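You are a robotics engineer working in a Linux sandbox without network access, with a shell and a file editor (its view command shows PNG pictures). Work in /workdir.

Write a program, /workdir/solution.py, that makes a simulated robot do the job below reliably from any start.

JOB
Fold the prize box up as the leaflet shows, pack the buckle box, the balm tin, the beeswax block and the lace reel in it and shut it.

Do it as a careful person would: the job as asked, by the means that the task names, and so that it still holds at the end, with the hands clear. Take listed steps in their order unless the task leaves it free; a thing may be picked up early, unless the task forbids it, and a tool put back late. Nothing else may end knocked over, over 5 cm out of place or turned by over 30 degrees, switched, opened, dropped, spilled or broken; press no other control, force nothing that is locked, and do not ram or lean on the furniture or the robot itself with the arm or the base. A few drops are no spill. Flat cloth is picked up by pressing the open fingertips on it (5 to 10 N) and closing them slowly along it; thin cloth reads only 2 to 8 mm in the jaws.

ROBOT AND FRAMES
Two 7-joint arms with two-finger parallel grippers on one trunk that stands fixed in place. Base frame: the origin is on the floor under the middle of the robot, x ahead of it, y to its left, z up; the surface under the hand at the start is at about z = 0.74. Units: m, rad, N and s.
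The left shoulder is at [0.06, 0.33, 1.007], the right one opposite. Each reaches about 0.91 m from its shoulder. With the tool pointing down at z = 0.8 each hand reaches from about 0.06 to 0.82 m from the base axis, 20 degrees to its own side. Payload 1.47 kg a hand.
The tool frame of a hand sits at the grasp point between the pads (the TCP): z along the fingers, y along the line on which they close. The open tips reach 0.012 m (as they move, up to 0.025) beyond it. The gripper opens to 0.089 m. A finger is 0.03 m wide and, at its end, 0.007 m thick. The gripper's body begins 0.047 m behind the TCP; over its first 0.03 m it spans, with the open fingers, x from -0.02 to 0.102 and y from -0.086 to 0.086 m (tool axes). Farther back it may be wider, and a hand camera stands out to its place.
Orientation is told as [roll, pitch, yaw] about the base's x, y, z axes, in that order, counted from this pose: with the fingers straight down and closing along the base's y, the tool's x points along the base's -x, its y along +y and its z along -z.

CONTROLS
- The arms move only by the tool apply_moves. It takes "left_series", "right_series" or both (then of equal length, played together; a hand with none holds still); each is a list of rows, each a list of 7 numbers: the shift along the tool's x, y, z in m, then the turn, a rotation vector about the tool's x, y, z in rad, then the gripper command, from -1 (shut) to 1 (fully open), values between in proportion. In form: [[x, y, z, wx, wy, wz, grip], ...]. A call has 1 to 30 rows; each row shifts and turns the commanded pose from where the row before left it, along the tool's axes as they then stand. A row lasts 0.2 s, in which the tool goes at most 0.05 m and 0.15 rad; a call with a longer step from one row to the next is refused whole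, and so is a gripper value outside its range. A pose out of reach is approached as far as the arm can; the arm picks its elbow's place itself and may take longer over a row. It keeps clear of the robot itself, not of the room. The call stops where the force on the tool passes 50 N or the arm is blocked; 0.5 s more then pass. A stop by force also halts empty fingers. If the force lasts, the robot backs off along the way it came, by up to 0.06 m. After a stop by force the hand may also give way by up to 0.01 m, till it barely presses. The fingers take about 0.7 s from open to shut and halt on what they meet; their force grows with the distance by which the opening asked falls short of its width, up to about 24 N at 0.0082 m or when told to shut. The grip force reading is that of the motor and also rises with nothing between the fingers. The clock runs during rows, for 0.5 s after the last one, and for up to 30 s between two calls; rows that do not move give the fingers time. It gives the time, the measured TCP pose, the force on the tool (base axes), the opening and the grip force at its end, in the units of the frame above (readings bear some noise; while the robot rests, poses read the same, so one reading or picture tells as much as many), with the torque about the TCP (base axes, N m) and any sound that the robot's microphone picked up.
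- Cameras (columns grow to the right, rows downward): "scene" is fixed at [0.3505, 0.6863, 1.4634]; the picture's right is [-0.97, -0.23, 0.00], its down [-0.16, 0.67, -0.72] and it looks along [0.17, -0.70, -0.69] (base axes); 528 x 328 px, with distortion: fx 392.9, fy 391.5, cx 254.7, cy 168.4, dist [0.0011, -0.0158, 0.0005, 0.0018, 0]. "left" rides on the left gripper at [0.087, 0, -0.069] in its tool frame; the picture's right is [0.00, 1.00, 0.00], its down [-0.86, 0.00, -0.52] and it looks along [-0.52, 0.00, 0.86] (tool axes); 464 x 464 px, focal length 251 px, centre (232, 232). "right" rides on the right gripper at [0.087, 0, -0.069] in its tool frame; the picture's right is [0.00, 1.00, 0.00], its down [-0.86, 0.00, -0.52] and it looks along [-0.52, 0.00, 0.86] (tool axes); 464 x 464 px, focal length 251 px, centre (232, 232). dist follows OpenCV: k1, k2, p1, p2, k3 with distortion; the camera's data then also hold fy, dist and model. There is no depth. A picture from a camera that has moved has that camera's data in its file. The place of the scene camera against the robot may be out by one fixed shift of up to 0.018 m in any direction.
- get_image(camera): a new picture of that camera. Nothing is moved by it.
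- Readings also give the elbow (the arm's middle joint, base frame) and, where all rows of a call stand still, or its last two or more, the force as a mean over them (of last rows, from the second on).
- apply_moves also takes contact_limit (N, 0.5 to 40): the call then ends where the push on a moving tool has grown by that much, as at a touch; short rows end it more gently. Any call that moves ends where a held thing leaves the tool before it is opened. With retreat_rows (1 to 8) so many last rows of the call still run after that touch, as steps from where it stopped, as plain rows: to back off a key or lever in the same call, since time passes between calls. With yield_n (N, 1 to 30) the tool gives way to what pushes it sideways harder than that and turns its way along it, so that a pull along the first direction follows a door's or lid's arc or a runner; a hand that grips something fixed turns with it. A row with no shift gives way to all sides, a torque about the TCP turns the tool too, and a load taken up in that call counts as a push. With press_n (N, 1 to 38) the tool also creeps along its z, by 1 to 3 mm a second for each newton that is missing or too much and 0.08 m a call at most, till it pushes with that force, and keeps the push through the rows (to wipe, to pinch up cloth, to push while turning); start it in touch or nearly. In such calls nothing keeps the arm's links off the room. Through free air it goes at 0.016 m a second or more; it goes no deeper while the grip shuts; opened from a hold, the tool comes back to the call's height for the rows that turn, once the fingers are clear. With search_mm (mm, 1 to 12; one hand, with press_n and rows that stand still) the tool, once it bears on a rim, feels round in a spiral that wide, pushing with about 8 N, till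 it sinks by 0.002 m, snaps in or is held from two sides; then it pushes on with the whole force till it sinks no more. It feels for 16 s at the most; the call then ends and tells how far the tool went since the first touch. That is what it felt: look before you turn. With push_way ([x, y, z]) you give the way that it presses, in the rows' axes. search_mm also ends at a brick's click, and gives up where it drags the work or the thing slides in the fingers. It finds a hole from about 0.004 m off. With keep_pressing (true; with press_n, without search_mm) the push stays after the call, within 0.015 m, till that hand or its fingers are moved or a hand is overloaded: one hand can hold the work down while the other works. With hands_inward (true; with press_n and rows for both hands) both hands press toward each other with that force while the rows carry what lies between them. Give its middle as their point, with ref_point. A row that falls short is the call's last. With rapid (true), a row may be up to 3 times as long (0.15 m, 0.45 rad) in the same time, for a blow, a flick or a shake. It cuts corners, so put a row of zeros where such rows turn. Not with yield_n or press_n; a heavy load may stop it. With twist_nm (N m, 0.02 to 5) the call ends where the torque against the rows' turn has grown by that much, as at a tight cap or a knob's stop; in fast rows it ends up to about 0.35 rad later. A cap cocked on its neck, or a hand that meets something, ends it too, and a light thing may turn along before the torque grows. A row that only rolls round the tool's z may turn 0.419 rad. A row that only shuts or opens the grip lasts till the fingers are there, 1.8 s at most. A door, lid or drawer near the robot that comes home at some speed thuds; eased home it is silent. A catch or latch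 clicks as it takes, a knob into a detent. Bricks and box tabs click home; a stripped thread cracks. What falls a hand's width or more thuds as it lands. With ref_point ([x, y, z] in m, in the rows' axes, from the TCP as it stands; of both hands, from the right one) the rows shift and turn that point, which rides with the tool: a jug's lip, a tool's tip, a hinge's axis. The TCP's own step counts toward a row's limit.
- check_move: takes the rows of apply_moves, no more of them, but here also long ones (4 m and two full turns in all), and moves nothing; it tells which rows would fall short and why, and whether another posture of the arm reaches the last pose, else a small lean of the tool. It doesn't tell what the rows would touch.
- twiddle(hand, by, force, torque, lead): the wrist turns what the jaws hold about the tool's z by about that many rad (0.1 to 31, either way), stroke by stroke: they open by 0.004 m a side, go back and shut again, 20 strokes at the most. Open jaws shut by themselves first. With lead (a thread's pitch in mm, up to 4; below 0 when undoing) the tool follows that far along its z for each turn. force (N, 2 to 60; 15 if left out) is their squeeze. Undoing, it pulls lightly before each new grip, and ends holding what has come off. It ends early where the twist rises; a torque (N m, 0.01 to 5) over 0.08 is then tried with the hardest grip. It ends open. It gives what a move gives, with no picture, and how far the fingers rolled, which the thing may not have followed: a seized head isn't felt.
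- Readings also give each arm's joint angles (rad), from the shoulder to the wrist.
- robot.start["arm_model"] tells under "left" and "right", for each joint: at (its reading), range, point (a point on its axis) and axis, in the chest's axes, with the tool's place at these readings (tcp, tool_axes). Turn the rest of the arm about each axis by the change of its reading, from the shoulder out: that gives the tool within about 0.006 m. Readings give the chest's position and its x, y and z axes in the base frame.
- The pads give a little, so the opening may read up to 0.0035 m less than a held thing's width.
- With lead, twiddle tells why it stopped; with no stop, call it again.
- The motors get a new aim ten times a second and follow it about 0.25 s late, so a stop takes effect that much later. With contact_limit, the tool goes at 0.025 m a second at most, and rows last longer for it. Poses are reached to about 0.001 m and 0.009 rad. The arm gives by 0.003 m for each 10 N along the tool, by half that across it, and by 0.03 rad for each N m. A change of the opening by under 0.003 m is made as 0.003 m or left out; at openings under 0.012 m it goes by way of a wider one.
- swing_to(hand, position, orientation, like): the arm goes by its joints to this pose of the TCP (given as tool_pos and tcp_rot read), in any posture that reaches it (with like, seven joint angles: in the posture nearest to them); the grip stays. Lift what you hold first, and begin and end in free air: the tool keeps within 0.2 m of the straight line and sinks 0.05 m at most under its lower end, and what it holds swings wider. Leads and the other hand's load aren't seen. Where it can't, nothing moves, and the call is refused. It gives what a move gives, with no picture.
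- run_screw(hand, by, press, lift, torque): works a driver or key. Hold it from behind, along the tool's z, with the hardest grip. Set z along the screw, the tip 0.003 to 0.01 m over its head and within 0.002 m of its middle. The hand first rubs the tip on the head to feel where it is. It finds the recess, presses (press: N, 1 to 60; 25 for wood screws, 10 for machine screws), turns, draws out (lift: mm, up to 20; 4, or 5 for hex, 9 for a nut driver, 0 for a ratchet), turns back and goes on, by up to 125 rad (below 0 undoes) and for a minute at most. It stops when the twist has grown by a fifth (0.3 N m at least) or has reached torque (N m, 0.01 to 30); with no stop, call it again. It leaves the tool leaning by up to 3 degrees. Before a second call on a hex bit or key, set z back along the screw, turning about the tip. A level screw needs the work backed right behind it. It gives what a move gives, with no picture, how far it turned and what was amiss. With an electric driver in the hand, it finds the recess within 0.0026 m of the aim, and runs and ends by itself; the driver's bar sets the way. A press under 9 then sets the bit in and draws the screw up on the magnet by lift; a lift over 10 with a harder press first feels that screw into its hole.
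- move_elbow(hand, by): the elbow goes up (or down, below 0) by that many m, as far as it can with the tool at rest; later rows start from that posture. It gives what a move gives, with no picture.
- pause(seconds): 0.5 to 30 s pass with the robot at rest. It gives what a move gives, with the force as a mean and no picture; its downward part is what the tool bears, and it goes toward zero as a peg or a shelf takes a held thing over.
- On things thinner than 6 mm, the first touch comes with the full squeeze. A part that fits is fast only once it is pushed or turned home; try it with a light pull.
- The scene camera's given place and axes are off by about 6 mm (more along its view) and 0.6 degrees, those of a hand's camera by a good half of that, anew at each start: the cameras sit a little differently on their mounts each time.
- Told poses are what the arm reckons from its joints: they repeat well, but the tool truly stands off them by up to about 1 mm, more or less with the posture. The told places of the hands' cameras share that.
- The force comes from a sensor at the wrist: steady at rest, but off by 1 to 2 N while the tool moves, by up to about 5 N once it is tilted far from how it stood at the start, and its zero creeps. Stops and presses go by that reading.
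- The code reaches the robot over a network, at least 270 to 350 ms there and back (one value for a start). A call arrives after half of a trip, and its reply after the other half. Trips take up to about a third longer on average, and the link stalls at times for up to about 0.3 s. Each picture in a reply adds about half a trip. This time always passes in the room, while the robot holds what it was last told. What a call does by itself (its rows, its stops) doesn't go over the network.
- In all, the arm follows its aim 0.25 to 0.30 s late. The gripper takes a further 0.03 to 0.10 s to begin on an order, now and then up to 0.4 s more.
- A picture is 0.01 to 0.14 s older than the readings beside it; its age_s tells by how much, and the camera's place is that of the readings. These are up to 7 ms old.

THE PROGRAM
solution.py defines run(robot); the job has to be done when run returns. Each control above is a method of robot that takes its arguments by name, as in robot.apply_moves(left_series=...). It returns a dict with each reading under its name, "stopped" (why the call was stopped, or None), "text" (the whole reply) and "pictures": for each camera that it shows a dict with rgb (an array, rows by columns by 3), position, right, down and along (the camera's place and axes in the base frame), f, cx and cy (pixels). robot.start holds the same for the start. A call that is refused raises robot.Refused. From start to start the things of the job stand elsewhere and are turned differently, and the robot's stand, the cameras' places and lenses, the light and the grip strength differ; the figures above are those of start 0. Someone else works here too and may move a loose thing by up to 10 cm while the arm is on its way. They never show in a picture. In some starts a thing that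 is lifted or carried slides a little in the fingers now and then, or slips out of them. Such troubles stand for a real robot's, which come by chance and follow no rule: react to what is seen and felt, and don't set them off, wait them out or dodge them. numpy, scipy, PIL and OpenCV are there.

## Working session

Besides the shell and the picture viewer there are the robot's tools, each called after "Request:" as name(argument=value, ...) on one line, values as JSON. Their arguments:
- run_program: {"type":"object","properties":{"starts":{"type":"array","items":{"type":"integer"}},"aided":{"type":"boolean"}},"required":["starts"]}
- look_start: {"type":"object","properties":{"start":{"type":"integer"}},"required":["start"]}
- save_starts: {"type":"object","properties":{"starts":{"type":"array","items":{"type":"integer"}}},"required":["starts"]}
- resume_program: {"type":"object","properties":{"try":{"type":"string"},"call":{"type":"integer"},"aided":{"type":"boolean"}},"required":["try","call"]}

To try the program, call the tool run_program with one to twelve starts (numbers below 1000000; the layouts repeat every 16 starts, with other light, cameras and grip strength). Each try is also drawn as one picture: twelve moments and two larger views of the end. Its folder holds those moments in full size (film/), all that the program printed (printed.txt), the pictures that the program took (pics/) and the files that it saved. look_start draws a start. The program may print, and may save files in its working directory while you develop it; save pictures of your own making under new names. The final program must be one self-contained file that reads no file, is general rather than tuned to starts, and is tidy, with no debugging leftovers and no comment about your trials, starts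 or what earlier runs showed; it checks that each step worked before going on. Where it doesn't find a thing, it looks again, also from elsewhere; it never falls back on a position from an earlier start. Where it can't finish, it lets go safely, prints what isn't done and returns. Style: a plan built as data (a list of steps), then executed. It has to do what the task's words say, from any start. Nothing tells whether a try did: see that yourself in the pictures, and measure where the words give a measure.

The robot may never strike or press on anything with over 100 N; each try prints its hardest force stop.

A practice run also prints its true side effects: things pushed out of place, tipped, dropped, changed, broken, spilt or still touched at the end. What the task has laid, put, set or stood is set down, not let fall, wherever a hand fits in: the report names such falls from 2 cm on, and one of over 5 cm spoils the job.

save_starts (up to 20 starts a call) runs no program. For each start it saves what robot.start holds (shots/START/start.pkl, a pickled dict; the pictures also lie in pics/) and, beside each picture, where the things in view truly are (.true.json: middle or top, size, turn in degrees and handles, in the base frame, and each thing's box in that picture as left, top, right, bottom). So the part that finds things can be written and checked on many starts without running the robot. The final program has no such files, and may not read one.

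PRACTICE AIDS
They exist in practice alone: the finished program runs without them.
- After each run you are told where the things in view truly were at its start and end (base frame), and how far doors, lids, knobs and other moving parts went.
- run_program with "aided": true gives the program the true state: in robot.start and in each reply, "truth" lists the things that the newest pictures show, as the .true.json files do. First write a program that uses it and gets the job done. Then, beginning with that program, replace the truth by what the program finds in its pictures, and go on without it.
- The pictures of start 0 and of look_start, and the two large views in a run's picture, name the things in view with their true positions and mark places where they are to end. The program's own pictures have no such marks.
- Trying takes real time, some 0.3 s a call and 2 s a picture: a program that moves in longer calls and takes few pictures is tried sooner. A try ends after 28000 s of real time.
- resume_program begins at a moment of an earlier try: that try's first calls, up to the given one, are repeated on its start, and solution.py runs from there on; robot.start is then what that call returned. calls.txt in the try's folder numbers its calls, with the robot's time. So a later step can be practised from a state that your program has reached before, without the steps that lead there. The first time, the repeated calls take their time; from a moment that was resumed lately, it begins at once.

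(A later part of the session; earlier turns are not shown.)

```bash
cd /workdir; sed -n 300,590p src/see.py
```

```text
    return found > max(0.55 * expected, 180)


class Ground:
    """The table as the survey shows it: where its near edge runs and how much room there is at each place."""

    def __init__(self, views):
        votes = 0
        for view in views:
            pixels, shown = from_above(view, 0)
            red, green, blue = sample(view.rgb, pixels).transpose(2, 0, 1)
            wood = (sample(view.tan, pixels) > 0.5) & (red - blue > 0.21 * red)
            votes = votes + shown * np.array([wood, ~wood & (green > 238), np.ones_like(wood)])
        wood, white, seen = votes
        free, middle = wood + white > 0.5 * seen, abs(GRID[0, :, 1] + 100) < 400
        share = free[:, middle].sum(1) / np.maximum((seen > 0)[:, middle].sum(1), 50)
        self.edge = GRID[np.argmax(share > 0.6), 0, 0]
        beyond = GRID[..., 0] - self.edge       # near the edge the dark floor makes pictures too bright: white is glare
        blocked = grown(grown(~free & (beyond > 25) | (wood < 0.5 * seen) & (beyond > 340), -2), 2)
        blocked = binary_fill_holes(grown(grown(blocked, 8), -8))
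        _, labels, stats, _ = cv2.connectedComponentsWithStats(blocked.astype(np.uint8))
        blocked &= stats[labels, cv2.CC_STAT_AREA] > 100        # smaller spots are knots in the wood
        self.map = CELL * (distance_transform_edt(~blocked) - distance_transform_edt(blocked))

    def room(self, places):
        cells = np.clip(np.rint((places - GRID[0, 0, :2]) / CELL).astype(int), 0, np.array(self.map.shape) - 1)
        return self.map[cells[..., 0], cells[..., 1]]


Sighting = namedtuple("Sighting", "miss place yaw")
ODD = 50        # a sighting that misses by so much has the thing's colour, but not the shape in which it lies flat


class Thing:
    """A thing to pack: its length and width, its spot in the box, and scores that are about 1 on its faces."""

    HEIGHT = 20.0
    RAYS = np.array([way(a)[:2] for a in range(0, 360, 15)])

    def __init__(self, name, size, spot, *colours):
        self.name, self.size, self.spot, self.colours = name, vec(*size), vec(*spot), colours
        self.round = size[0] == size[1]
        self.extents = np.array([self.extent(yaw) for yaw in range(180)])

    def extent(self, yaw, rays=RAYS):
        """How far it reaches from its middle along each ray."""
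        if self.round:
            return np.full(len(rays), self.size[0] / 2)
        return abs(rays @ turn(UP * yaw)[:2, :2]) @ self.size / 2

    def distance(self, offsets, yaw):
        """How far these offsets from the middle of its foot lie beside it, or else over its middle."""
        return np.maximum((offsets[..., :2] @ self.RAYS.T - self.extent(yaw)).max(-1), offsets[..., 2] - self.HEIGHT / 2)

    def body(self, yaw):
        """Points all over it, from its middle."""
        points = self.RAYS if self.round else np.array(list(product(np.linspace(-1, 1, 5), repeat=2)))
        return (points * self.size / 2) @ turn(UP * yaw)[:, :2].T

    def match(self, pixels, camera, level):
        """The place and yaw at which its outline best meets that of these pixels."""
        z = level(camera.places(pixels.mean(0), 25))
        rim = camera.places(pixels, z + self.HEIGHT)[:, :2]
        seen, foot = (rim @ self.RAYS.T).max(0), self.RAYS @ camera.position[:2]
        shrink = 1 - self.HEIGHT / (camera.position[2] - TABLE - z)
        middles = np.tile(rim.mean(0), (len(self.extents), 1))
        for _ in range(4):
            top = middles @ self.RAYS.T + self.extents
            miss = seen - np.maximum(top, foot + shrink * (top - foot))
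            middles += 2 * miss @ self.RAYS / len(self.RAYS)
        miss = np.hypot(miss.std(1), (miss.mean(1) + 2) / 2)       # round corners make things look a little small
        return Sighting(miss.min(), vec(*middles[miss.argmin()], TABLE + z), float(miss.argmin()))

    def patches(self, score, thresholds, camera, level):
        """For the patches over these thresholds that have its shape: the sighting, the score and its contrast."""
        for least in thresholds:
            mask = grown(grown(score > least, 1), -1).astype(np.uint8)
            for patch in cv2.findContours(mask, cv2.RETR_LIST, cv2.CHAIN_APPROX_SIMPLE)[0]:
                hull = cv2.convexHull(patch)
                if cv2.contourArea(hull) < 150 or cv2.contourArea(patch, oriented=True) > 0:
                    continue
                seen = self.match(hull[:, 0].astype(float), camera, level)
                if seen.miss < 4:
                    inside = cv2.fillConvexPoly(np.zeros_like(mask), hull, 1) > 0
                    high = np.percentile(score[inside], 70)
                    yield seen, high, high - np.median(score[grown(inside, 6) & ~grown(inside, 2)])

    def find(self, view, level, face=0):
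        """The patch of its colour that best has its shape, or None. `level` tells how high things lie at a place."""
        pure = self.colours[face](*view.rgb.transpose(2, 0, 1) + 4)
        best = best_of(seen._replace(miss=seen.miss + 8 * max(0, 0.85 - high) + 8 * max(0, 0.55 - contrast))
                       for seen, high, contrast in self.patches(pure, (0.45, 0.65, 0.85), view.camera, level))
        if best and best.miss < 4:
            return best
        vivid = pure * (pure > 0.42) * view.rgb[..., 1]         # glare pales a colour, but leaves this as it is
        vivid /= max(cv2.erode(cv2.GaussianBlur(vivid, (0, 0), 1.5), np.ones((7, 7))).max(), 40)
        return best_of(seen._replace(miss=seen.miss + 4)
                       for seen, high, contrast in self.patches(vivid, (0.74, 0.82, 0.9), view.camera, level)
                       if high > 0.96 and contrast > 0.2)

    def blots(self, view):
        """The patches of its colour that have about its size, whatever their shape; the yaw is their long way."""
        pure = self.colours[0](*view.rgb.transpose(2, 0, 1) + 4)
        pure[view.rgb.max(2) < 60] = 0
        for least in np.maximum((0.3, 0.7), np.percentile(pure[:280], 90) + 0.25):
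            count, labels = cv2.connectedComponents(grown(pure > least, 12).astype(np.uint8))
            for blot in ((pure > least) & (labels == label) for label in range(1, count)):
                places = view.camera.places(np.argwhere(blot)[:, ::-1], 35)[:, :2]
                middle, (length, width), yaw = cv2.minAreaRect(places.astype(np.float32))
                vivid = (pure * view.rgb[..., 1])[blot].mean()
                if blot.sum() > 50 and 32 < max(length, width) < 95 and vivid > 35:
                    yield Sighting(ODD + 100 / vivid, vec(*middle, TABLE), yaw + 90 * (width > length))


def best_of(sightings):
    return min(filter(None, sightings), key=lambda seen: seen.miss, default=None)


def bare_metal(red, green, blue):
    """Scores the tin's underside; thin lines of that colour are only seams between other colours."""
    return cv2.morphologyEx(np.minimum(4 * blue / red - 2.4, 21 - 20 * green / red), cv2.MORPH_OPEN, np.ones((5, 5)))


THINGS = [Thing("buckle box", (66, 46), (-35, -26), lambda r, g, b: np.minimum(b - r, 2 * (b - g)) / b / 0.48),
          Thing("balm tin", (52, 52), (-42, 32), lambda r, g, b: np.minimum(r - 2 * g + b, r - b) / r / 0.4, bare_metal),
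          Thing("beeswax block", (60, 36), (38, 30), lambda r, g, b: (np.minimum(r, g) - b) / g / 0.53),
          Thing("lace reel", (48, 48), (44, -25), lambda r, g, b: (g - np.maximum(r, 0.97 * b)) / g / 0.22)]


def overhead(place, heading, height=330, lean=13):
    """The pose that has the hand's camera that high over the place."""
    return Frame(*place[:2], 0).pose(UP * height, heading, -lean * way(heading), by=(87, 0, -69 - TIP))


class Eyes:
    """Takes the pictures and keeps what they have shown of the table, the box and the things."""

    def __init__(self, arms):
        self.arms, self.mounts = arms, {hand: np.zeros(6) for hand in HANDS}
        self.box, self.ground, self.things, self.loose = Box(Frame(0, 0, 0)), None, {}, []
        self.shifts, self.sides = cycle((0, 90, -70)), {thing: cycle((0, 35, -35)) for thing in THINGS}
        self.calibrated = False
        self.handled, self.fell = {}, set()     # where the hand last had each thing, and which of them slipped away
        self.empty = []                         # where a finger felt for one in vain

    def view(self, hand):
        return View(hand, self.arms.robot.get_image(camera=hand)["pictures"][hand], self.mounts[hand])

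    def go(self, **goals):
        z, goals = self.box.top + 25, {hand: within_reach(hand, goal) for hand, goal in goals.items()}
        self.arms.move({hand: self.arms.travel(hand, goal, z) + at(40, goal) for hand, goal in goals.items()})
        for hand, goal in goals.items():
            self.arms.unwind(hand, goal)
            self.arms.tare(hand)

    def aside(self, hand):
        """A pose beside the box, out of the other hand's way."""
        x, y, _ = self.box.frame.origin
        return Pose((np.clip(x, 330, 480), max(np.clip(y, -400, 110) - 310 * SIGN[hand], -520), TABLE + 200),
                    np.clip(self.arms.pose[hand].heading, *{"left": (330, 450), "right": (-90, 90)}[hand]))

    def over_box(self, hand, heading, spot=(0, 60), lean=13):
        frame = self.box.frame
        place = np.clip(frame.point((*spot, 0))[:2], (300, -400), (620, 100))
        self.go(**{hand: overhead(place, heading + np.clip(frame.yaw, -190, -70), lean=lean),
                   OTHER[hand]: self.aside(OTHER[hand])})
        return self.view(hand)

    def survey(self):
        """Looks the whole table over, each time from other places."""
        views, shift = [], next(self.shifts)
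        for x, lean in ((330, 0), (580, -12)):
            self.go(**{hand: Pose((x, y + shift, TABLE + 320), 180, (lean, 0, 0)) for hand, y in zip(HANDS, (210, -260))})
            views += [self.view(hand) for hand in HANDS]
        self.ground = self.ground or Ground(views)
        self.box = search(self.box, views)
        for thing in THINGS:
            self.things[thing] = self.spot(thing, views)
        found, expected = self.box.support(views, 4)
        if found < max(0.5 * expected, 280):
            raise Trouble("the box is not to be seen")
        if not self.calibrated:         # a first guess at how the cameras sit
            self.box = fit(self.box, views, mounts=self.mounts)

    def calibrate(self):
        """Finds how the cameras sit on the hands, from views of the flat box from opposite sides."""
        views = [self.over_box(*how) for how in (("left", 360), ("right", 0), ("right", 180))]
        mounts = dict(self.mounts)
        box = fit(self.box, views, mounts=mounts, reaches=(12, 10, 7, 4, 3, 2, 2))
        if not borne_out(box, views):
            raise Trouble("the pictures of the box disagree")
        self.box, self.mounts, self.calibrated = box, mounts, True

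    def look(self, states=()):
        """Measures the box, and what lies in it, from above; looks farther afield where it isn't found."""
        for attempt in range(4):
            views, before = [self.over_box("right", 180)], self.box
            if states:
                views.append(self.over_box("right", 180, (-110, 110), 0))
            box = locate(before, views, states, self.loose)
            if not borne_out(box, views):
                box = max(box, locate(search(box, views), views, states, self.loose), key=lambda b: merit(b, views))
            self.looked(box, views)
            if borne_out(box, views):
                self.box = box
                if np.linalg.norm(box.frame.origin - before.frame.origin) < 40:
                    seen = {thing: self.spot(thing, views[:1]) for thing in THINGS}
                    self.things.update({thing: now for thing, now in seen.items()
                                        if now and (self.in_tray(now.place) or thing in self.fell)})
                    return
            elif attempt < 3:
                self.survey()
        raise Trouble("the box is not to be made out")

    def lid_angle(self):
        """How far the nearly shut lid has come over, by a slanting look from behind."""
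        self.go(right=self.box.frame.pose((0, 220, 240), 360, (-10, 32, 0), by=(87, 0, -69 - TIP)))
        box = self.box.folded({"back wall": 88, "lid": 90})
        box = locate(box, [self.view("right")], [[{"lid": lid} for lid in range(60, 90, 2)]], ())
        self.looked(box, [])
        return 88 + box.angles["lid"]

    def looked(self, box, views):
        pass

    def in_tray(self, place, margin=0):
        return np.all(abs(self.box.frame.local(place)[..., :2]) < vec(90, 75) + margin)

    def level(self, place):
        """How high a thing lies there: on the box's floor, on the board or on the table."""
        return 3 if self.in_tray(place) else 12 if self.ground.room(place[:2]) < 0 else 0

    def spot(self, thing, views, height=None):
        """The best sighting of the thing, if it lies that high; once it has been handled, it may lie any way up."""
        level = self.level if height is None else lambda place: height
        seen = best_of(thing.find(view, level) for view in views)
        if seen or thing not in self.handled:
            return seen
        others = [thing.find(view, level, face) for view in views for face in range(1, len(thing.colours))]
        others += [blot for view in views for blot in thing.blots(view)
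                   if all(np.linalg.norm(blot.place - place) > 25 for place in self.empty)]
        return best_of(seen for seen in others if seen and np.linalg.norm(seen.place - self.handled[thing]) < 280)

    def seek(self, thing):
        """Looks straight down on the thing with the left camera, each time turned another way; gives that picture."""
        side = next(self.sides[thing])
        for _ in range(4):
            if not self.things[thing]:
                self.survey()
            before, self.things[thing] = self.things[thing], None
            if before:
                heading = outward("left", before.place) + side
                self.go(left=overhead(before.place, heading, 260), right=self.aside("right"))
                view = self.view("left")
                self.things[thing] = seen = self.spot(thing, [view])
                if seen and np.linalg.norm(seen.place - before.place) < 30:
                    return view
        raise Trouble("the " + thing.name + " is not to be seen")

    def pinpoint(self, thing, views):
        """The sighting from above, at the height at which a slanting picture agrees with it; or None."""
        agreed = []
        for height in (None, *(range(0, 61, 6) if thing in self.handled else (0, 12))):
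            above, aslant = (self.spot(thing, [view], height) for view in views)
            if above and aslant and max(above.miss, aslant.miss) < ODD:
                agreed.append(above._replace(miss=np.linalg.norm(above.place - aslant.place) + 3 * (height is not None)))
        return best_of(seen for seen in agreed if seen.miss < 9)

    def from_walls(self, places, inside=True):
        """How far these places are from the tray's walls and its open lid, on that side of them or above."""
        local = self.box.frame.local(places)
        flat = local[..., :2]
        beside = ((89, 69) - abs(flat - (0, 2))).min(-1) if inside else (abs(flat - (0, 82)) - (94, 161)).max(-1)
        return np.where(local[..., 2] > 45, np.maximum(beside, 9), beside)

    def from_others(self, places, thing):
        """How far these places are from the other things."""
        gaps = [other.distance(places - seen.place, seen.yaw) for other, seen in self.things.items()
                if seen and other is not thing]
        return np.min([np.full(places.shape[:-1], 99.0), *gaps], 0)

    def packed(self, thing):
        """Whether the thing has been set down in its own quarter of the tray, and not on another one."""
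        seen, frame = self.things[thing], self.box.frame
        if not seen or seen.miss > ODD or thing in self.fell:
            return False
        body = seen.place + thing.body(seen.yaw)
        return (np.all(abs(frame.local(body)[:, :2] - thing.spot) < thing.size / 2 + 13)
                and self.from_others(body, thing).min() > -5)
```

```bash
cd /workdir; ls -d runs/073*; R=$(ls -d runs/073*125*); F=$(find $R -name moves.txt); grep -n "^\[" $F | cut -c1-100; awk '/^\[7\]/,/^\[8\]/' $F | cut -c1-170 | head -70
```

```text
runs/073_start115
runs/073_start123
runs/073_start124
runs/073_start125
runs/073_start126
runs/073_start127
runs/073_start128
runs/073_start129
runs/073_start130
runs/073_start132
runs/073_start133
runs/073_start134
1:[0] fold up the left side (call 0) q38,-21,-15,122,-6,79,-156 q86,-21,-50,112,-17,82,-140
67:[1] fold up the right side (call 69) q44,-6,-23,123,-2,62,18 q18,17,4,90,-1,73,-63
98:[2] turn in the left ears (call 96) q48,-6,-26,123,-3,62,109 q16,17,7,90,-2,73,-63
115:[3] turn in the right ears (call 113) q55,-6,-32,122,-3,62,109 q23,17,-2,90,1,73,-64
133:[4] roll the front over and lock its tabs (call 131) q21,-5,-0,122,0,62,106 q43,19,-26,89,9,74,-
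188:[5] raise the back wall (call 185) q11,-8,11,126,2,62,111 q29,14,-7,95,2,72,-69
205:[6] lay the lid back (call 202) q22,-8,1,126,0,62,22 q-6,-10,15,122,3,68,8
215:[7] fold up the right wing (call 212) q19,-8,3,126,1,62,22 q-6,-10,15,122,3,68,8
[7] fold up the right wing (call 212) q19,-8,3,126,1,62,22 q-6,-10,15,122,3,68,8
213 pinch t=552.2 L(-0,-73,18) e0 w36 R(123,335,200) e1 box(-1,-0) 0/0 
214 pinch t=554.3 L(0,-73,18) e0 w10 box(-1,-0) 0/0 IW=91 
215 slide t=559.5 L(90,-17,19) e0 w10 box(17,-18) 90/0 
216 unpinch t=561.8 L(-0,-73,75) e1 w36 box(-1,0) 0/0 
217 go t=564.8 L(-311,0,200) e1 R(64,60,219) e1 box(-1,0) 0/0 
  look 218 t=565 [ 435. -128.  -90.] s=0.85/1288 err(0.7,-1.0,0.1)
219 press t=570.1 L(-7,205,14) e1 R(110,212,23) e1 w50 box(-1,1) -0/2 
220 press t=571.6 L(-6,206,8) e7 lF(-2,-2,7) box(-1,2) -0/6 LID=-0 
221 press t=572.9 L(-6,207,8) e12 lF(-3,-5,14) box(-1,2) -0/6 
222 press t=574.1 L(-5,207,8) e18 lF(-6,-8,22) box(-1,2) -0/6 
223 press t=575.5 L(-5,208,8) e23 lF(-8,-10,28) box(-1,2) -0/6 
224 press t=576.5 L(-5,208,8) e26 lF(-8,-12,30) box(-1,2) -0/6 
225 catch t=578.6 L(-5,208,8) e27 lF(-2,-2,26) R(109,211,-1) e1 w50 box(-1,2) -0/6 
226 catch t=580.5 L(-5,208,8) e27 lF(-1,-2,26) R(99,212,0) e2 w50 rF(1,-1,3) box(-1,2) -0/6 
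227 catch t=581.7 L(-5,208,8) e27 lF(-2,-2,26) R(96,213,1) e3 w50 rF(1,0,2) box(-1,2) -0/6 
228 catch t=583.0 L(-5,208,8) e27 lF(-1,-2,26) R(91,213,1) e3 w51 rF(2,-1,3) box(-1,2) -0/6 
229 catch t=584.3 L(-5,208,8) e27 lF(-2,-2,26) R(86,213,1) e3 w51 rF(2,-1,4) box(-1,2) -0/6 
230 catch t=585.6 L(-5,208,8) e27 lF(-1,-2,26) R(81,212,1) e3 w51 rF(3,-0,4) box(-1,2) -0/6 
231 catch t=586.8 L(-5,208,8) e27 lF(-1,-2,26) R(75,213,1) e3 w51 rF(2,-0,4) box(-1,2) -0/6 
232 let_go t=591.9 L(-38,207,83) e1 R(82,212,89) e1 w50 box(-1,2) -0/0 
233 withdraw t=608.3 L(-310,0,200) e1 box(-1,2) -0/0 
234 withdraw t=623.5 R(311,-1,200) e1 w50 box(-1,2) -0/0 
235 withdraw t=624.7 L(-310,1,200) e1 box(-1,2) -0/0 
236 go t=628.6 L(-311,1,200) e1 R(64,60,219) e0 box(-1,2) -0/0 
238 go t=631.1 L(-310,1,200) e0 R(-23,110,236) e0 box(-1,2) -0/0 
  look 239 t=631 [ 435. -128.  -90.] s=0.82/2548 err(1.1,-1.7,0.2) RW=25/0
240 press t=636.5 L(-6,205,13) e0 R(109,212,23) e0 w50 box(-1,2) -0/3 
241 press t=638.0 L(-6,206,8) e7 lF(-1,-2,7) box(-1,2) -0/6 
242 press t=639.2 L(-6,207,8) e12 lF(-3,-6,15) box(-1,3) -0/6 
243 press t=640.5 L(-5,207,8) e18 lF(-6,-9,22) box(-1,3) -0/6 
244 press t=641.7 L(-5,208,8) e23 lF(-8,-12,29) box(-0,3) -0/6 
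245 press t=642.8 L(-5,208,8) e25 lF(-9,-13,31) box(-0,3) -0/6 
246 catch t=644.9 L(-5,208,8) e27 lF(1,-0,25) R(109,212,-1) e1 w50 box(-0,3) -0/6 
247 catch t=646.7 L(-5,208,8) e27 lF(1,0,25) R(100,212,1) e2 w50 rF(1,-0,2) box(-0,3) -0/6 
248 catch t=648.0 L(-5,208,8) e27 lF(1,-0,25) R(96,212,1) e3 w50 rF(1,-0,3) box(-0,3) -0/6 
249 fold t=652.8 lF(1,-0,25) R(101,212,-1) e5 w51 rF(6,0,0) box(-0,3) -0/6 
250 fold t=657.2 lF(1,-0,25) R(76,212,40) e1 w50 box(-0,3) -0/6 
251 fold t=663.9 lF(1,-0,25) R(101,212,-2) e7 w52 rF(7,-0,0) box(-0,3) -0/6 
252 fold t=667.5 lF(1,0,25) R(75,212,40) e0 w50 box(-0,3) -0/6 
253 fold t=674.2 lF(1,-0,25) R(101,212,-2) e8 w52 rF(8,-1,0) box(-0,3) -0/6 
254 fold t=677.9 lF(1,-0,25) R(75,212,40) e0 w50 box(-0,3) -0/6 
255 let_go t=682.7 L(-38,206,82) e1 R(90,211,87) e1 w50 box(-0,3) -0/0 
256 withdraw t=699.1 L(-310,1,201) e1 box(-0,3) -0/0 
257 withdraw t=714.0 R(311,-1,199) e2 w50 box(-0,3) -0/0 
258 withdraw t=715.3 L(-310,1,201) e1 box(-0,3) -0/0 
259 go t=719.2 L(-310,1,200) e1 R(64,60,219) e1 box(-0,3) -0/0 
261 go t=722.4 L(-310,1,200) e0 R(-22,110,237) e1 box(-0,3) -0/0 
  look 262 t=722 [ 436. -129.  -90.] s=0.84/2593 err(0.9,-1.7,0.1) RW=10/0
263 press t=728.0 L(-6,204,14) e1 R(109,212,24) e1 w50 box(-1,2) -0/3 
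264 press t=729.6 L(-5,205,8) e6 lF(-2,-3,7) box(-1,2) -0/6 
265 press t=730.8 L(-5,206,8) e12 lF(-4,-6,15) box(-1,2) -0/6 
266 press t=732.0 L(-4,207,8) e18 lF(-5,-7,21) box(-1,2) -0/6 
267 press t=733.3 L(-4,207,8) e23 lF(-7,-12,28) box(-1,2) -0/6 
268 press t=734.4 L(-4,207,8) e26 lF(-8,-12,30) box(-1,3) -0/6 
269 catch t=737.2 L(-4,207,8) e27 lF(-1,-3,27) R(108,212,-1) e1 w50 box(-1,3) -0/6 
270 catch t=739.0 L(-4,207,8) e27 lF(-1,-3,27) R(101,212,-1) e2 w50 rF(3,0,-0) box(-1,3) -0/6 
271 catch t=740.3 L(-4,207,8) e27 lF(-2,-3,27) R(100,212,-1) e6 w51 rF(6,-1,1) box(-1,3) -0/6 
272 fold t=745.2 lF(-2,-3,27) R(100,212,-1) e4 w51 rF(5,0,-0) box(-1,3) -0/6 RW=2 
273 fold t=748.9 lF(-2,-3,27) R(75,212,40) e1 w50 box(-1,3) -0/6 
274 fold t=755.5 lF(-2,-3,27) R(100,212,-1) e6 w51 rF(6,-0,-0) box(-1,3) -0/6 
275 fold t=759.1 lF(-2,-3,27) R(74,212,40) e1 w50 box(-1,3) -0/6 
276 fold t=765.8 lF(-2,-3,26) R(100,212,-1) e7 w51 rF(7,-1,1) box(-1,3) -0/6 
277 fold t=769.4 lF(-2,-3,27) R(74,212,41) e1 w50 box(-1,3) -0/6 
278 let_go t=774.3 L(-36,205,83) e1 R(90,213,88) e1 w50 box(-1,2) -0/0 BW=6 
279 withdraw t=790.7 L(-310,0,199) e1 box(-1,2) -0/0 
280 withdraw t=805.6 R(311,-1,199) e1 w50 box(-1,2) -0/0 
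281 unwind t=807.6 R(310,0,199) e0 w50 box(-1,2) -0/0 
282 withdraw t=809.0 L(-310,1,200) e0 box(-1,2) -0/0 
283 go t=812.9 L(-310,0,200) e0 R(64,61,221) e2 box(-1,2) -0/0 
```

```bash
cd /workdir; R=$(ls -d runs/073*134*); F=$(find $R -name moves.txt); awk '/^\[4\]/,/^\[5\]/' $F | cut -c1-190 | sed -n 1,125p; cat t55.py
```

```text
[4] roll the front over and lock its tabs (call 128) q77,-2,-30,119,-1,63,137 q16,-10,-6,122,-1,67,-95
129 pinch t=344.4 L(-92,0,18) e0 w36 R(146,-93,201) e1 box(-0,2) 0/0 
130 pinch t=346.5 L(-91,-0,18) e0 w3 box(-0,3) 0/0 LS=90 
131 slide t=351.2 L(-210,70,19) e1 w3 box(-138,13) -40/0 
132 unpinch t=353.6 L(-92,-1,75) e1 w36 box(0,2) 0/0 
133 go t=356.1 L(-283,-127,200) e1 R(64,60,220) e1 box(0,2) 0/0 
  look 134 t=356 [ 352. -177. -114.] s=0.98/982 err(1.0,-1.9,0.4) LS=90/90 LFE=86/79
135 square t=363.7 L(-133,-1,22) e1 R(132,0,22) e0 box(-1,2) -0/0 
136 square t=366.2 L(-108,0,37) e0 R(107,-1,38) e1 box(-0,2) -0/0 RS=89 
137 square t=368.1 L(-124,-0,79) e1 R(124,-1,80) e1 box(-0,2) -0/0 
138 press t=375.1 L(31,38,15) e0 R(0,-158,25) e0 w56 box(-0,2) -0/0 
139 press t=376.7 L(31,40,9) e6 lF(-3,-3,10) box(-0,2) -0/0 
140 press t=377.9 L(32,41,9) e12 lF(-4,-5,18) box(1,4) -0/0 
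141 press t=379.2 L(33,42,9) e18 lF(-7,-9,28) box(2,4) -0/0 
142 press t=380.3 L(33,42,9) e21 lF(-8,-10,32) box(2,5) -0/0 
143 catch t=382.3 L(33,42,9) e22 lF(0,1,26) R(-0,-158,0) e0 w56 box(2,5) -0/0 
144 catch t=384.4 L(33,42,9) e22 lF(-0,0,26) R(-0,-148,-0) e1 w56 box(2,5) -0/0 
145 catch t=385.6 L(33,42,9) e22 lF(-0,1,26) R(-1,-144,-0) e2 w57 rF(0,-5,1) box(2,5) -0/0 
146 catch t=386.8 L(33,42,9) e23 lF(1,3,25) R(-1,-144,-1) e3 w58 rF(1,-11,2) box(2,5) -0/0 
    felt -5.4 4.1
147 lift_front t=392.0 lF(1,3,25) R(-0,-84,90) e0 w56 rF(-1,-2,0) box(2,5) -0/0 RS=85 LS=84 RFE=84 LFE=84 FW=57 WT=11 IW=8 
148 lift_front t=393.9 lF(1,3,26) R(0,-53,96) e1 w51 rF(1,-1,1) box(2,5) -0/0 RFE=88 LFE=88 FW=80 WT=9 IW=6 
149 lift_front t=396.6 lF(1,3,25) R(0,-15,78) e1 w40 rF(-0,-3,3) box(2,5) -0/0 RFE=96 LFE=95 FW=91 WT=46 IW=13 
150 lift_front t=398.4 lF(1,3,25) rF(0,-4,3) box(2,5) -0/0 
151 lift_front t=401.2 lF(1,3,25) R(1,-99,108) e1 w40 box(2,5) -0/0 RFE=83 LFE=82 FW=49 WT=23 IW=1 
152 lift_front t=402.7 lF(1,3,26) R(0,-99,107) e1 box(2,5) -0/0 
153 lock_front t=407.0 lF(1,2,26) R(33,-144,59) e1 box(2,5) -0/0 
154 lock_front t=413.9 lF(1,3,25) R(33,-19,58) e2 rF(-0,-3,5) box(2,5) -0/0 RFE=101 LFE=100 FW=91 WT=62 IW=23 
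155 lock_front t=417.3 lF(-0,3,25) R(33,-28,11) e2 rF(1,-1,4) box(2,5) -0/0 RS=89 LS=89 RFE=90 LFE=90 FW=88 WT=92 IW=61 
156 lock_front t=418.6 L(33,42,9) e22 lF(-2,-2,28) R(33,-31,8) e2 rF(-0,3,2) box(2,5) -0/0 WT=95 
157 lock_front t=419.9 L(33,42,9) e22 lF(-2,-3,28) R(32,-32,8) e4 rF(3,9,5) box(2,5) -0/0 IW=63 
158 lock_front t=421.2 L(33,42,9) e22 lF(-3,-5,29) R(32,-33,8) e7 rF(4,12,9) box(2,5) -0/0 
159 lock_front t=422.5 L(33,42,9) e22 lF(-5,-8,31) R(32,-33,8) e10 rF(7,19,10) box(2,5) -0/0 
160 lock_front t=423.8 L(33,41,9) e21 lF(-6,-11,32) R(32,-34,8) e12 rF(10,23,13) box(1,4) -0/0 IW=66 
161 lock_front t=425.0 L(32,41,9) e21 lF(-7,-13,33) R(31,-37,8) e12 rF(8,22,14) box(1,4) -1/0 WT=86 IW=77 
162 lock_front t=426.4 L(32,41,9) e21 lF(-7,-13,33) R(31,-40,8) e13 rF(9,23,14) box(1,4) -1/0 WT=80 IW=87 
163 lock_front t=427.8 L(32,41,9) e21 lF(-7,-13,33) R(31,-43,8) e13 rF(7,23,14) box(1,4) -1/0 WT=75 IW=96 
164 lock_front t=429.0 L(32,41,9) e21 lF(-7,-13,33) R(30,-48,7) e11 rF(4,19,11) box(0,4) -1/0 WT=70 IW=108 
165 lock_front t=430.5 L(32,41,9) e21 lF(-7,-13,33) R(29,-49,3) e11 rF(1,16,10) box(1,4) -1/0 
166 lock_front t=432.6 L(33,40,9) e22 lF(-2,-2,28) R(29,-49,3) e5 rF(5,10,10) box(1,4) -1/0 
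167 lock_front t=437.7 L(-56,-68,60) e4 lF(-2,-3,8) rF(1,1,12) box(-1,1) -1/0 
168 lock_front t=438.9 L(-56,-67,60) e6 lF(-3,-5,12) rF(2,1,12) box(-1,1) -1/0 FW=90 IW=109 
169 lock_front t=440.1 L(-56,-67,60) e9 lF(-4,-6,18) rF(1,1,12) box(-1,1) -1/0 
170 lock_front t=441.3 L(-55,-67,60) e12 lF(-6,-9,24) rF(2,2,11) box(-1,1) -1/0 
171 lock_front t=442.4 L(-55,-67,60) e15 lF(-7,-12,30) rF(2,2,12) box(0,1) -1/0 
172 lock_front t=444.7 L(-56,-68,86) e1 R(28,-42,5) e1 box(2,-21) -1/0 RFE=87 LFE=87 FW=52 WT=53 IW=65 
173 go t=448.8 L(-285,-125,200) e1 R(63,61,219) e1 box(2,-21) -1/0 
175 go t=451.3 L(-284,-125,200) e1 R(-23,111,236) e1 box(2,-21) -1/0 
  look 176 t=451 [ 337. -175. -115.] s=0.71/2427 err(1.7,6.5,-0.1) RS=90/90 RFE=125/87 LFE=125/87 FW=100/52 WT=80/53 IW=90/65
177 pinch t=456.7 L(7,-69,35) e19 w44 lF(3,0,23) R(279,123,200) e1 box(6,8) -1/0 FW=49 WT=68 IW=54 
178 pinch t=459.1 L(2,-70,24) e7 w33 lF(0,1,9) box(3,5) 0/1 FW=44 WT=59 IW=65 
179 let_go t=460.4 L(2,-69,24) e24 w33 box(3,5) 0/0 stopped in row 2 (left hand): touch
180 let_go t=463.6 L(2,-70,90) e1 w49 R(279,123,199) e0 box(3,5) 0/0 WT=55 
181 withdraw t=478.0 L(-281,-132,200) e1 w49 box(3,5) 0/0 
182 withdraw t=479.5 R(280,132,200) e0 box(3,5) 0/0 
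183 withdraw t=480.8 L(-280,-131,200) e1 w49 box(3,5) 0/0 
184 go t=483.0 L(-280,-131,200) e0 R(63,60,220) e1 box(3,5) 0/0 
186 go t=485.7 L(-281,-131,200) e0 R(-24,110,236) e1 box(3,5) 0/0 
  look 187 t=486 [ 338. -181. -115.] s=0.98/2548 err(1.5,-2.0,-0.2) RFE=125/87 LFE=125/87 FW=100/43 WT=80/55 IW=90/65
188 pinch t=490.9 L(-0,-73,19) e1 w36 lF(1,0,1) R(275,121,200) e0 box(-0,23) -1/1 RFE=81 LFE=80 FW=2 WT=66 IW=79 
189 pinch t=493.6 L(1,-74,24) e6 w18 lF(-2,-3,13) box(0,29) -1/1 WT=57 
190 let_go t=496.9 L(1,-73,90) e0 w34 R(275,121,200) e0 box(1,31) 0/0 FW=15 WT=55 IW=65 
191 withdraw t=511.3 L(-280,-132,200) e1 w34 box(1,31) 0/0 
192 withdraw t=512.9 R(281,132,200) e1 box(1,31) 0/0 
193 withdraw t=514.2 L(-280,-132,200) e1 w34 box(1,31) 0/0 
194 go t=516.5 L(-281,-132,200) e0 R(63,60,219) e0 box(1,31) 0/0 
196 go t=519.0 L(-280,-132,200) e0 R(-23,110,237) e0 box(1,31) 0/0 
  look 197 t=519 [ 342. -185. -116.] s=0.62/2447 err(1.1,-25.0,-0.5) RFE=125/80 LFE=125/80 FW=100/15 WT=80/55 IW=90/65
198 pinch t=524.6 L(-1,-73,18) e1 w36 R(271,116,200) e0 box(-2,33) 1/0 FW=3 
199 pinch t=532.1 L(-1,-73,18) e1 w3 box(-1,57) 1/0 FW=0 WT=41 IW=50 
200 slide t=533.4 L(-11,-69,18) e1 w3 box(-15,61) 2/0 
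201 unpinch t=535.9 L(-1,-74,75) e1 w36 box(-1,56) 0/0 FW=13 WT=43 IW=52 
202 go t=538.5 L(-283,-126,200) e0 R(64,60,219) e0 box(-1,56) 0/0 
  look 203 t=538 [ 400. -198. -114.] s=0.82/1108 err(1.4,-2.9,-0.1) RFE=125/80 LFE=125/79 FW=100/13 WT=80/43 IW=90/52
204 go t=542.9 L(-283,-126,200) e1 R(64,60,219) e1 box(-1,3) 0/0 
  look 205 t=543 [ 400. -199. -114.] s=0.80/1313 err(1.6,-2.1,0.0) RFE=125/80 LFE=125/79 FW=100/13 WT=80/43 IW=90/52
206 pinch t=548.0 L(0,-73,18) e1 w36 R(286,50,200) e0 box(-2,2) -0/0 
207 pinch t=550.1 L(0,-73,18) e0 box(-2,2) -0/0 
208 let_go t=553.2 L(0,-74,90) e1 R(286,50,200) e0 box(-2,2) -0/0 
209 withdraw t=567.5 L(-283,-126,200) e0 box(-2,2) -0/0 
210 withdraw t=571.7 R(283,127,200) e1 box(-2,2) -0/0 
211 withdraw t=573.0 L(-283,-126,200) e0 box(-2,2) -0/0 
212 go t=575.3 L(-283,-126,200) e0 R(63,59,219) e1 box(-2,2) -0/0 
214 go t=577.9 L(-283,-126,200) e0 R(-24,110,236) e1 box(-2,2) -0/0 
  look 215 t=578 [ 400. -198. -114.] s=0.96/2489 err(1.5,-2.3,0.0) RFE=86/80 LFE=86/79 FW=24/13 WT=57/43 IW=35/52
216 pinch t=583.8 L(-91,1,18) e1 w36 R(286,50,200) e0 box(-1,2) -0/0 
217 pinch t=585.9 L(-91,0,18) e1 w3 box(0,3) -0/0 
218 slide t=587.7 L(-92,-53,18) e1 w3 box(-1,-50) -0/0 
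219 unpinch t=590.1 L(-92,-0,75) e0 w36 box(0,2) 0/0 
220 go t=592.8 L(-283,-126,200) e0 R(63,60,219) e0 box(0,2) 0/0 
  look 221 t=593 [ 351. -178. -114.] s=0.98/1172 err(1.7,-2.1,0.2) RFE=86/80 LFE=86/79 FW=24/14 WT=57/43 IW=35/52
222 square t=600.8 L(-133,0,21) e0 R(133,-0,21) e0 box(-2,2) -0/0 
223 square t=603.3 L(-107,-0,37) e1 R(108,-0,37) e0 box(0,3) -0/0 
224 square t=605.2 L(-124,-0,80) e1 R(124,-0,80) e1 box(0,3) -0/0 
225 press t=609.5 L(32,39,15) e0 box(0,3) -0/0 
226 press t=611.0 L(32,40,9) e6 lF(-2,-3,11) box(1,3) -0/0 
227 press t=612.3 L(32,40,9) e12 lF(-5,-7,19) box(2,4) -0/0 
228 press t=613.6 L(33,41,9) e18 lF(-6,-9,28) box(2,5) -0/0 
229 press t=614.6 L(33,42,9) e21 lF(-7,-11,32) box(2,6) -0/0 
230 lock_front t=621.5 lF(-6,-8,31) R(48,-116,125) e1 box(4,7) -0/0 
231 lock_front t=624.6 lF(-5,-7,30) R(33,-138,37) e1 box(3,8) -0/0 
232 lock_front t=631.5 lF(-4,-6,30) R(33,-29,21) e1 box(4,8) -0/0 LS=88 FW=24 WT=55 IW=65 
233 lock_front t=633.1 lF(-4,-6,29) R(33,-36,11) e1 box(4,8) -0/0 
234 lock_front t=634.4 L(35,44,9) e22 lF(-2,-2,28) R(33,-39,8) e0 box(4,8) -0/0 
235 lock_front t=635.6 L(35,44,9) e22 lF(-1,-1,27) R(33,-42,6) e0 box(4,8) -0/0 
236 lock_front t=636.9 L(35,44,9) e22 lF(-2,-2,28) R(33,-45,5) e1 box(4,8) -0/0 
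237 lock_front t=638.2 L(35,44,9) e22 lF(-1,-1,27) R(33,-48,6) e1 box(4,8) -0/0 
238 lock_front t=639.5 L(35,44,9) e22 lF(-1,-2,28) R(33,-51,6) e1 box(4,8) -0/0 
239 lock_front t=640.8 L(35,44,9) e22 lF(-1,-1,27) R(33,-54,7) e1 box(4,8) -0/0 
240 let_go t=645.5 L(8,69,81) e1 R(33,-51,90) e0 box(4,8) -0/0 
241 withdraw t=662.5 L(-284,-125,199) e1 box(4,8) -0/0 
242 withdraw t=677.6 R(285,125,200) e1 box(4,8) -0/0 
243 withdraw t=678.9 L(-284,-125,200) e0 box(4,8) -0/0 
244 go t=681.2 L(-284,-125,200) e1 R(63,60,219) e1 box(4,8) -0/0 
246 go t=684.5 L(-284,-125,200) e1 R(-22,110,237) e1 box(4,8) -0/0 
  look 247 t=684 [ 358. -186. -114.] s=0.94/2937 err(0.7,1.2,0.1) LFE=86/79 FW=72/24 IW=35/65
248 square t=693.4 L(-133,0,21) e1 R(133,-0,22) e0 box(-1,-1) -0/0 
249 square t=696.0 L(-109,0,37) e1 lF(-2,0,0) R(108,0,38) e0 rF(2,-0,1) box(0,-1) -0/0 LFE=79 FW=18 
250 square t=698.0 L(-124,0,79) e1 R(124,-1,79) e1 box(0,-1) -0/0 
251 press t=702.3 L(31,38,14) e1 box(0,-1) -0/0 
252 press t=703.8 L(31,40,9) e7 lF(-2,-3,10) box(1,-0) -0/0 
253 press t=705.1 L(32,41,9) e13 lF(-5,-6,19) box(1,1) -0/0 
254 press t=706.3 L(33,42,9) e18 lF(-7,-9,27) box(2,2) -0/0 
255 press t=707.4 L(33,42,9) e21 lF(-8,-10,32) box(2,2) -0/0 
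256 lock_front t=715.1 lF(-6,-8,30) R(48,-114,125) e1 box(3,4) -0/0 
import re,glob,collections,numpy as np
# z force at the first catch move, and how the lock loop ended
Z=collections.defaultdict(list)
for d in sorted(glob.glob('runs/06[5-9]_*')+glob.glob('runs/07*')):
    try: L=open(d+'/moves.txt').read().split('\n')
    except: continue
    step=''; first=True
    for i,l in enumerate(L):
        if l.startswith('['): step=l[:4].strip()
        if ' catch ' in l and ' catch ' not in L[i-1]:
            h='l' if step in('[0]','[8]') else 'r'
            m=re.search(h+r'F\((-?\d+),(-?\d+),(-?\d+)\)',l); Z[step].append(int(m[3]) if m else 0)
for k,v in Z.items(): print(k,len(v),sorted(collections.Counter(v).items()))
for d in sorted(glob.glob('runs/07[0-3]*')):
    L=[l for l in open(d+'/moves.txt').read().split('\n')]
    K=[l for l in L if ' lock_front ' in l or (l.startswith('    felt') and ' lift_front ' in L[L.index(l)+1])]
    if not K: continue
    sh=[float(l.split()[1]) for l in K if 'felt' in l]; K=[l for l in K if 'felt' not in l]
    c=[i for i,l in enumerate(K) if 'click' in l]
    if not c: print(d,'no click'); continue
    f=lambda l:(lambda m,r,b:f"y{m[2]} z{m[3]} e{m[4]} F{r[2] if r else 0} b{b[2]}" if m else '-')(re.search(r'R\((-?\d+),(-?\d+),(-?\d+)\) e(\d+)',l),re.search(r'rF\((-?\d+),(-?\d+),(-?\d+)\)',l),re.search(r'box\((-?\d+),(-?\d+)\)',l))+('!' if 'limit' in l else '')
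    print(d[5:],sh[:1],c[0],' | '.join(f(l) for l in K[c[0]-2:c[0]+1]))
```

```bash
cd /workdir; python t55.py 2>&1 | cut -c1-150; R=runs/072_start116; awk '/^\[4\]/,/^\[5\]/' $R/moves.txt | grep lock_front | cut -c1-170
```

```text
[0] 75 [(2, 8), (3, 35), (4, 22), (5, 9), (7, 1)]
[1] 71 [(0, 2), (2, 6), (3, 15), (4, 32), (5, 13), (6, 1), (7, 2)]
[4] 72 [(0, 72)]
[7] 76 [(0, 11), (1, 1), (2, 22), (3, 27), (4, 15)]
[8] 68 [(0, 4), (1, 3), (2, 33), (3, 21), (4, 6), (6, 1)]
[9] 68 [(2, 5), (3, 19), (4, 25), (5, 12), (6, 1), (7, 3), (8, 1), (9, 2)]
070_start73 [-4.1] 15 y-41 z9 e28 F27 b4 | y-45 z9 e27 F27 b4 | y-52 z5 e21 F23 b2
070_start84 [-1.6] 17 y-53 z7 e22 F28 b2 | y-53 z7 e21 F29 b2 | y-53 z2 e5 F7 b1
070_start85 [-2.2] 14 y-42 z8 e24 F28 b2 | y-45 z8 e23 F28 b2 | y-53 z5 e17 F22 b1
070_start86 [-1.8] 13 y-45 z8 e19 F28 b1 | y-55 z4 e11 F17 b0 | y-54 z3 e12 F16 b0
070_start87 [-1.4] 15 y-47 z8 e23 F25 b0 | y-54 z6 e18 F22 b0 | y-54 z6 e18 F22 b-1
070_start88 [-2.5] 15 y-46 z9 e23 F25 b2 | y-51 z8 e21 F22 b2 | y-53 z6 e18 F20 b1
070_start89 [-5.1] 17 y-52 z6 e20 F24 b3 | y-52 z5 e19 F24 b2 | y-52 z2 e5 F5 b2
070_start90 [-5.2] 13 y-43 z8 e16 F25 b5 | y-49 z7 e13 F20 b5 | y-50 z3 e12 F17 b4
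070_start91 [-2.1] 14 y-43 z9 e25 F31 b2 | y-54 z4 e16 F25 b1 | y-54 z3 e14 F20 b1
070_start92 [-0.9] 14 y-54 z7 e11 F20 b0 | y-55 z2 e11 F-1 b-3 | y-50 z3 e10 F0 b-5
070_start94 [-1.2] 15 y-47 z9 e24 F23 b2 | y-52 z8 e22 F22 b2 | y-55 z6 e20 F25 b-0
070_start95 [-1.6] 14 y-41 z9 e27 F29 b3 | y-44 z9 e27 F30 b2 | y-54 z4 e19 F21 b1
071_start101 [-2.1] 14 y-45 z8 e19 F25 b2 | y-50 z7 e16 F21 b2 | y-52 z5 e14 F17 b2
071_start102 [-3.2] 13 y-44 z8 e19 F27 b1 | y-47 z8 e19 F27 b1 | y-54 z5 e13 F19 b-0
071_start103 [-3.2] 15 y-52 z7 e15 F18 b1 | y-53 z4 e13 F16 b1 | y-53 z3 e6 F4 b1
071_start104 [-3.1] 17 y-53 z7 e20 F22 b0 | y-54 z7 e20 F23 b0 | y-54 z3 e5 F4 b0
071_start105 [-1.8] 16 y-46 z9 e29 F29 b1 | y-50 z9 e27 F27 b1 | y-56 z8 e23 F0 b-5
071_start106 [-2.0] 13 y-47 z8 e17 F26 b1 | y-54 z4 e11 F18 b1 | y-54 z3 e12 F19 b1
071_start107 [-1.7] 13 y-45 z8 e19 F26 b2 | y-52 z6 e14 F20 b1 | y-54 z3 e12 F15 b1
071_start108 [-1.3] 15 y-56 z3 e14 F0 b-4! | y-55 z2 e5 F-5 b-4 | y-56 z3 e5 F4 b-4
071_start109 [-2.1] 15 y-47 z8 e21 F24 b1 | y-55 z6 e15 F19 b-1 | y-55 z5 e16 F19 b-1
071_start110 [-2.3] 16 y-47 z9 e26 F26 b2 | y-55 z7 e21 F22 b-0 | y-55 z6 e19 F25 b-0
071_start86 [-3.7] 13 y-45 z8 e16 F26 b2 | y-51 z6 e13 F21 b2 | y-53 z3 e11 F16 b1
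072_start100 [-3.2] 15 y-42 z9 e28 F28 b3 | y-45 z9 e28 F27 b3 | y-56 z4 e18 F0 b-4!
072_start111 [-1.6] 17 y-54 z3 e17 F26 b0 | y-54 z3 e6 F8 b0 | -
072_start112 [-1.5] 16 y-56 z6 e15 F0 b-5! | y-55 z3 e6 F-5 b-5 | y-55 z3 e5 F2 b-5
072_start113 [-4.0] 15 y-49 z8 e17 F21 b3 | y-52 z7 e16 F21 b1 | y-53 z5 e16 F18 b1
072_start114 [-3.8] 14 y-46 z8 e18 F24 b3 | y-52 z6 e14 F0 b-1! | y-51 z2 e5 F-4 b-1
072_start115 [-1.2] 14 y-48 z8 e18 F22 b1 | y-54 z7 e15 F17 b0 | y-54 z4 e15 F18 b0
072_start117 [-1.3] 14 y-44 z8 e22 F27 b2 | y-48 z8 e21 F24 b2 | y-53 z5 e18 F23 b2
072_start118 [-4.6] 13 y-48 z6 e12 F17 b4 | y-51 z5 e11 F20 b4 | y-51 z3 e12 F18 b3
072_start119 [-1.7] 14 y-42 z9 e25 F26 b2 | y-45 z8 e25 F26 b2 | y-54 z5 e17 F20 b0
072_start120 [-3.8] 16 y-47 z9 e24 F25 b3 | y-52 z5 e20 F25 b1 | y-53 z5 e19 F26 b1
072_start121 [-3.1] 15 y-45 z9 e24 F25 b3 | y-50 z8 e21 F22 b3 | y-54 z5 e16 F0 b-3!
072_start122 [-2.1] 13 y-47 z8 e16 F25 b1 | y-54 z6 e11 F19 b1 | y-53 z3 e12 F17 b1
073_start115 [-1.7] 14 y-47 z8 e19 F22 b1 | y-52 z8 e16 F19 b1 | y-54 z4 e14 F17 b-0
073_start123 [-1.9] 14 y-51 z6 e14 F19 b2 | y-53 z5 e14 F25 b2 | y-53 z3 e15 F21 b2
073_start124 [-0.5] 14 y-45 z9 e24 F31 b-1 | y-51 z7 e21 F25 b-1 | y-59 z5 e15 F0 b-5
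073_start125 [-4.2] 16 y-51 z6 e17 F23 b2 | y-52 z6 e18 F23 b2 | y-52 z2 e5 F7 b2
073_start126 [-3.7] 15 y-46 z9 e21 F23 b3 | y-52 z7 e18 F22 b2 | y-53 z7 e18 F20 b2
073_start127 [-1.6] 16 y-46 z9 e30 F32 b2 | y-56 z3 e20 F1 b-6! | y-56 z3 e6 F-4 b-6
073_start128 [-1.2] 15 y-48 z8 e22 F25 b1 | y-54 z5 e18 F0 b-4! | y-53 z3 e6 F-3 b-3
073_start129 [-4.2] 15 y-44 z9 e23 F24 b4 | y-49 z8 e21 F22 b4 | y-52 z6 e20 F27 b3
073_start130 [-4.4] 14 y-41 z8 e22 F27 b3 | y-52 z4 e14 F19 b2 | y-52 z4 e14 F17 b2
073_start132 [-2.5] 18 y-56 z3 e22 F0 b-6! | y-55 z3 e6 F-4 b-6 | y-55 z3 e5 F2 b-6
073_start133 [-2.6] 14 y-42 z9 e25 F28 b3 | y-45 z9 e24 F28 b3 | y-53 z4 e17 F22 b1
runs/073_start134 no clickawk: fatal: cannot open file `runs/072_start116/moves.txt' for reading: No such file or directory
```

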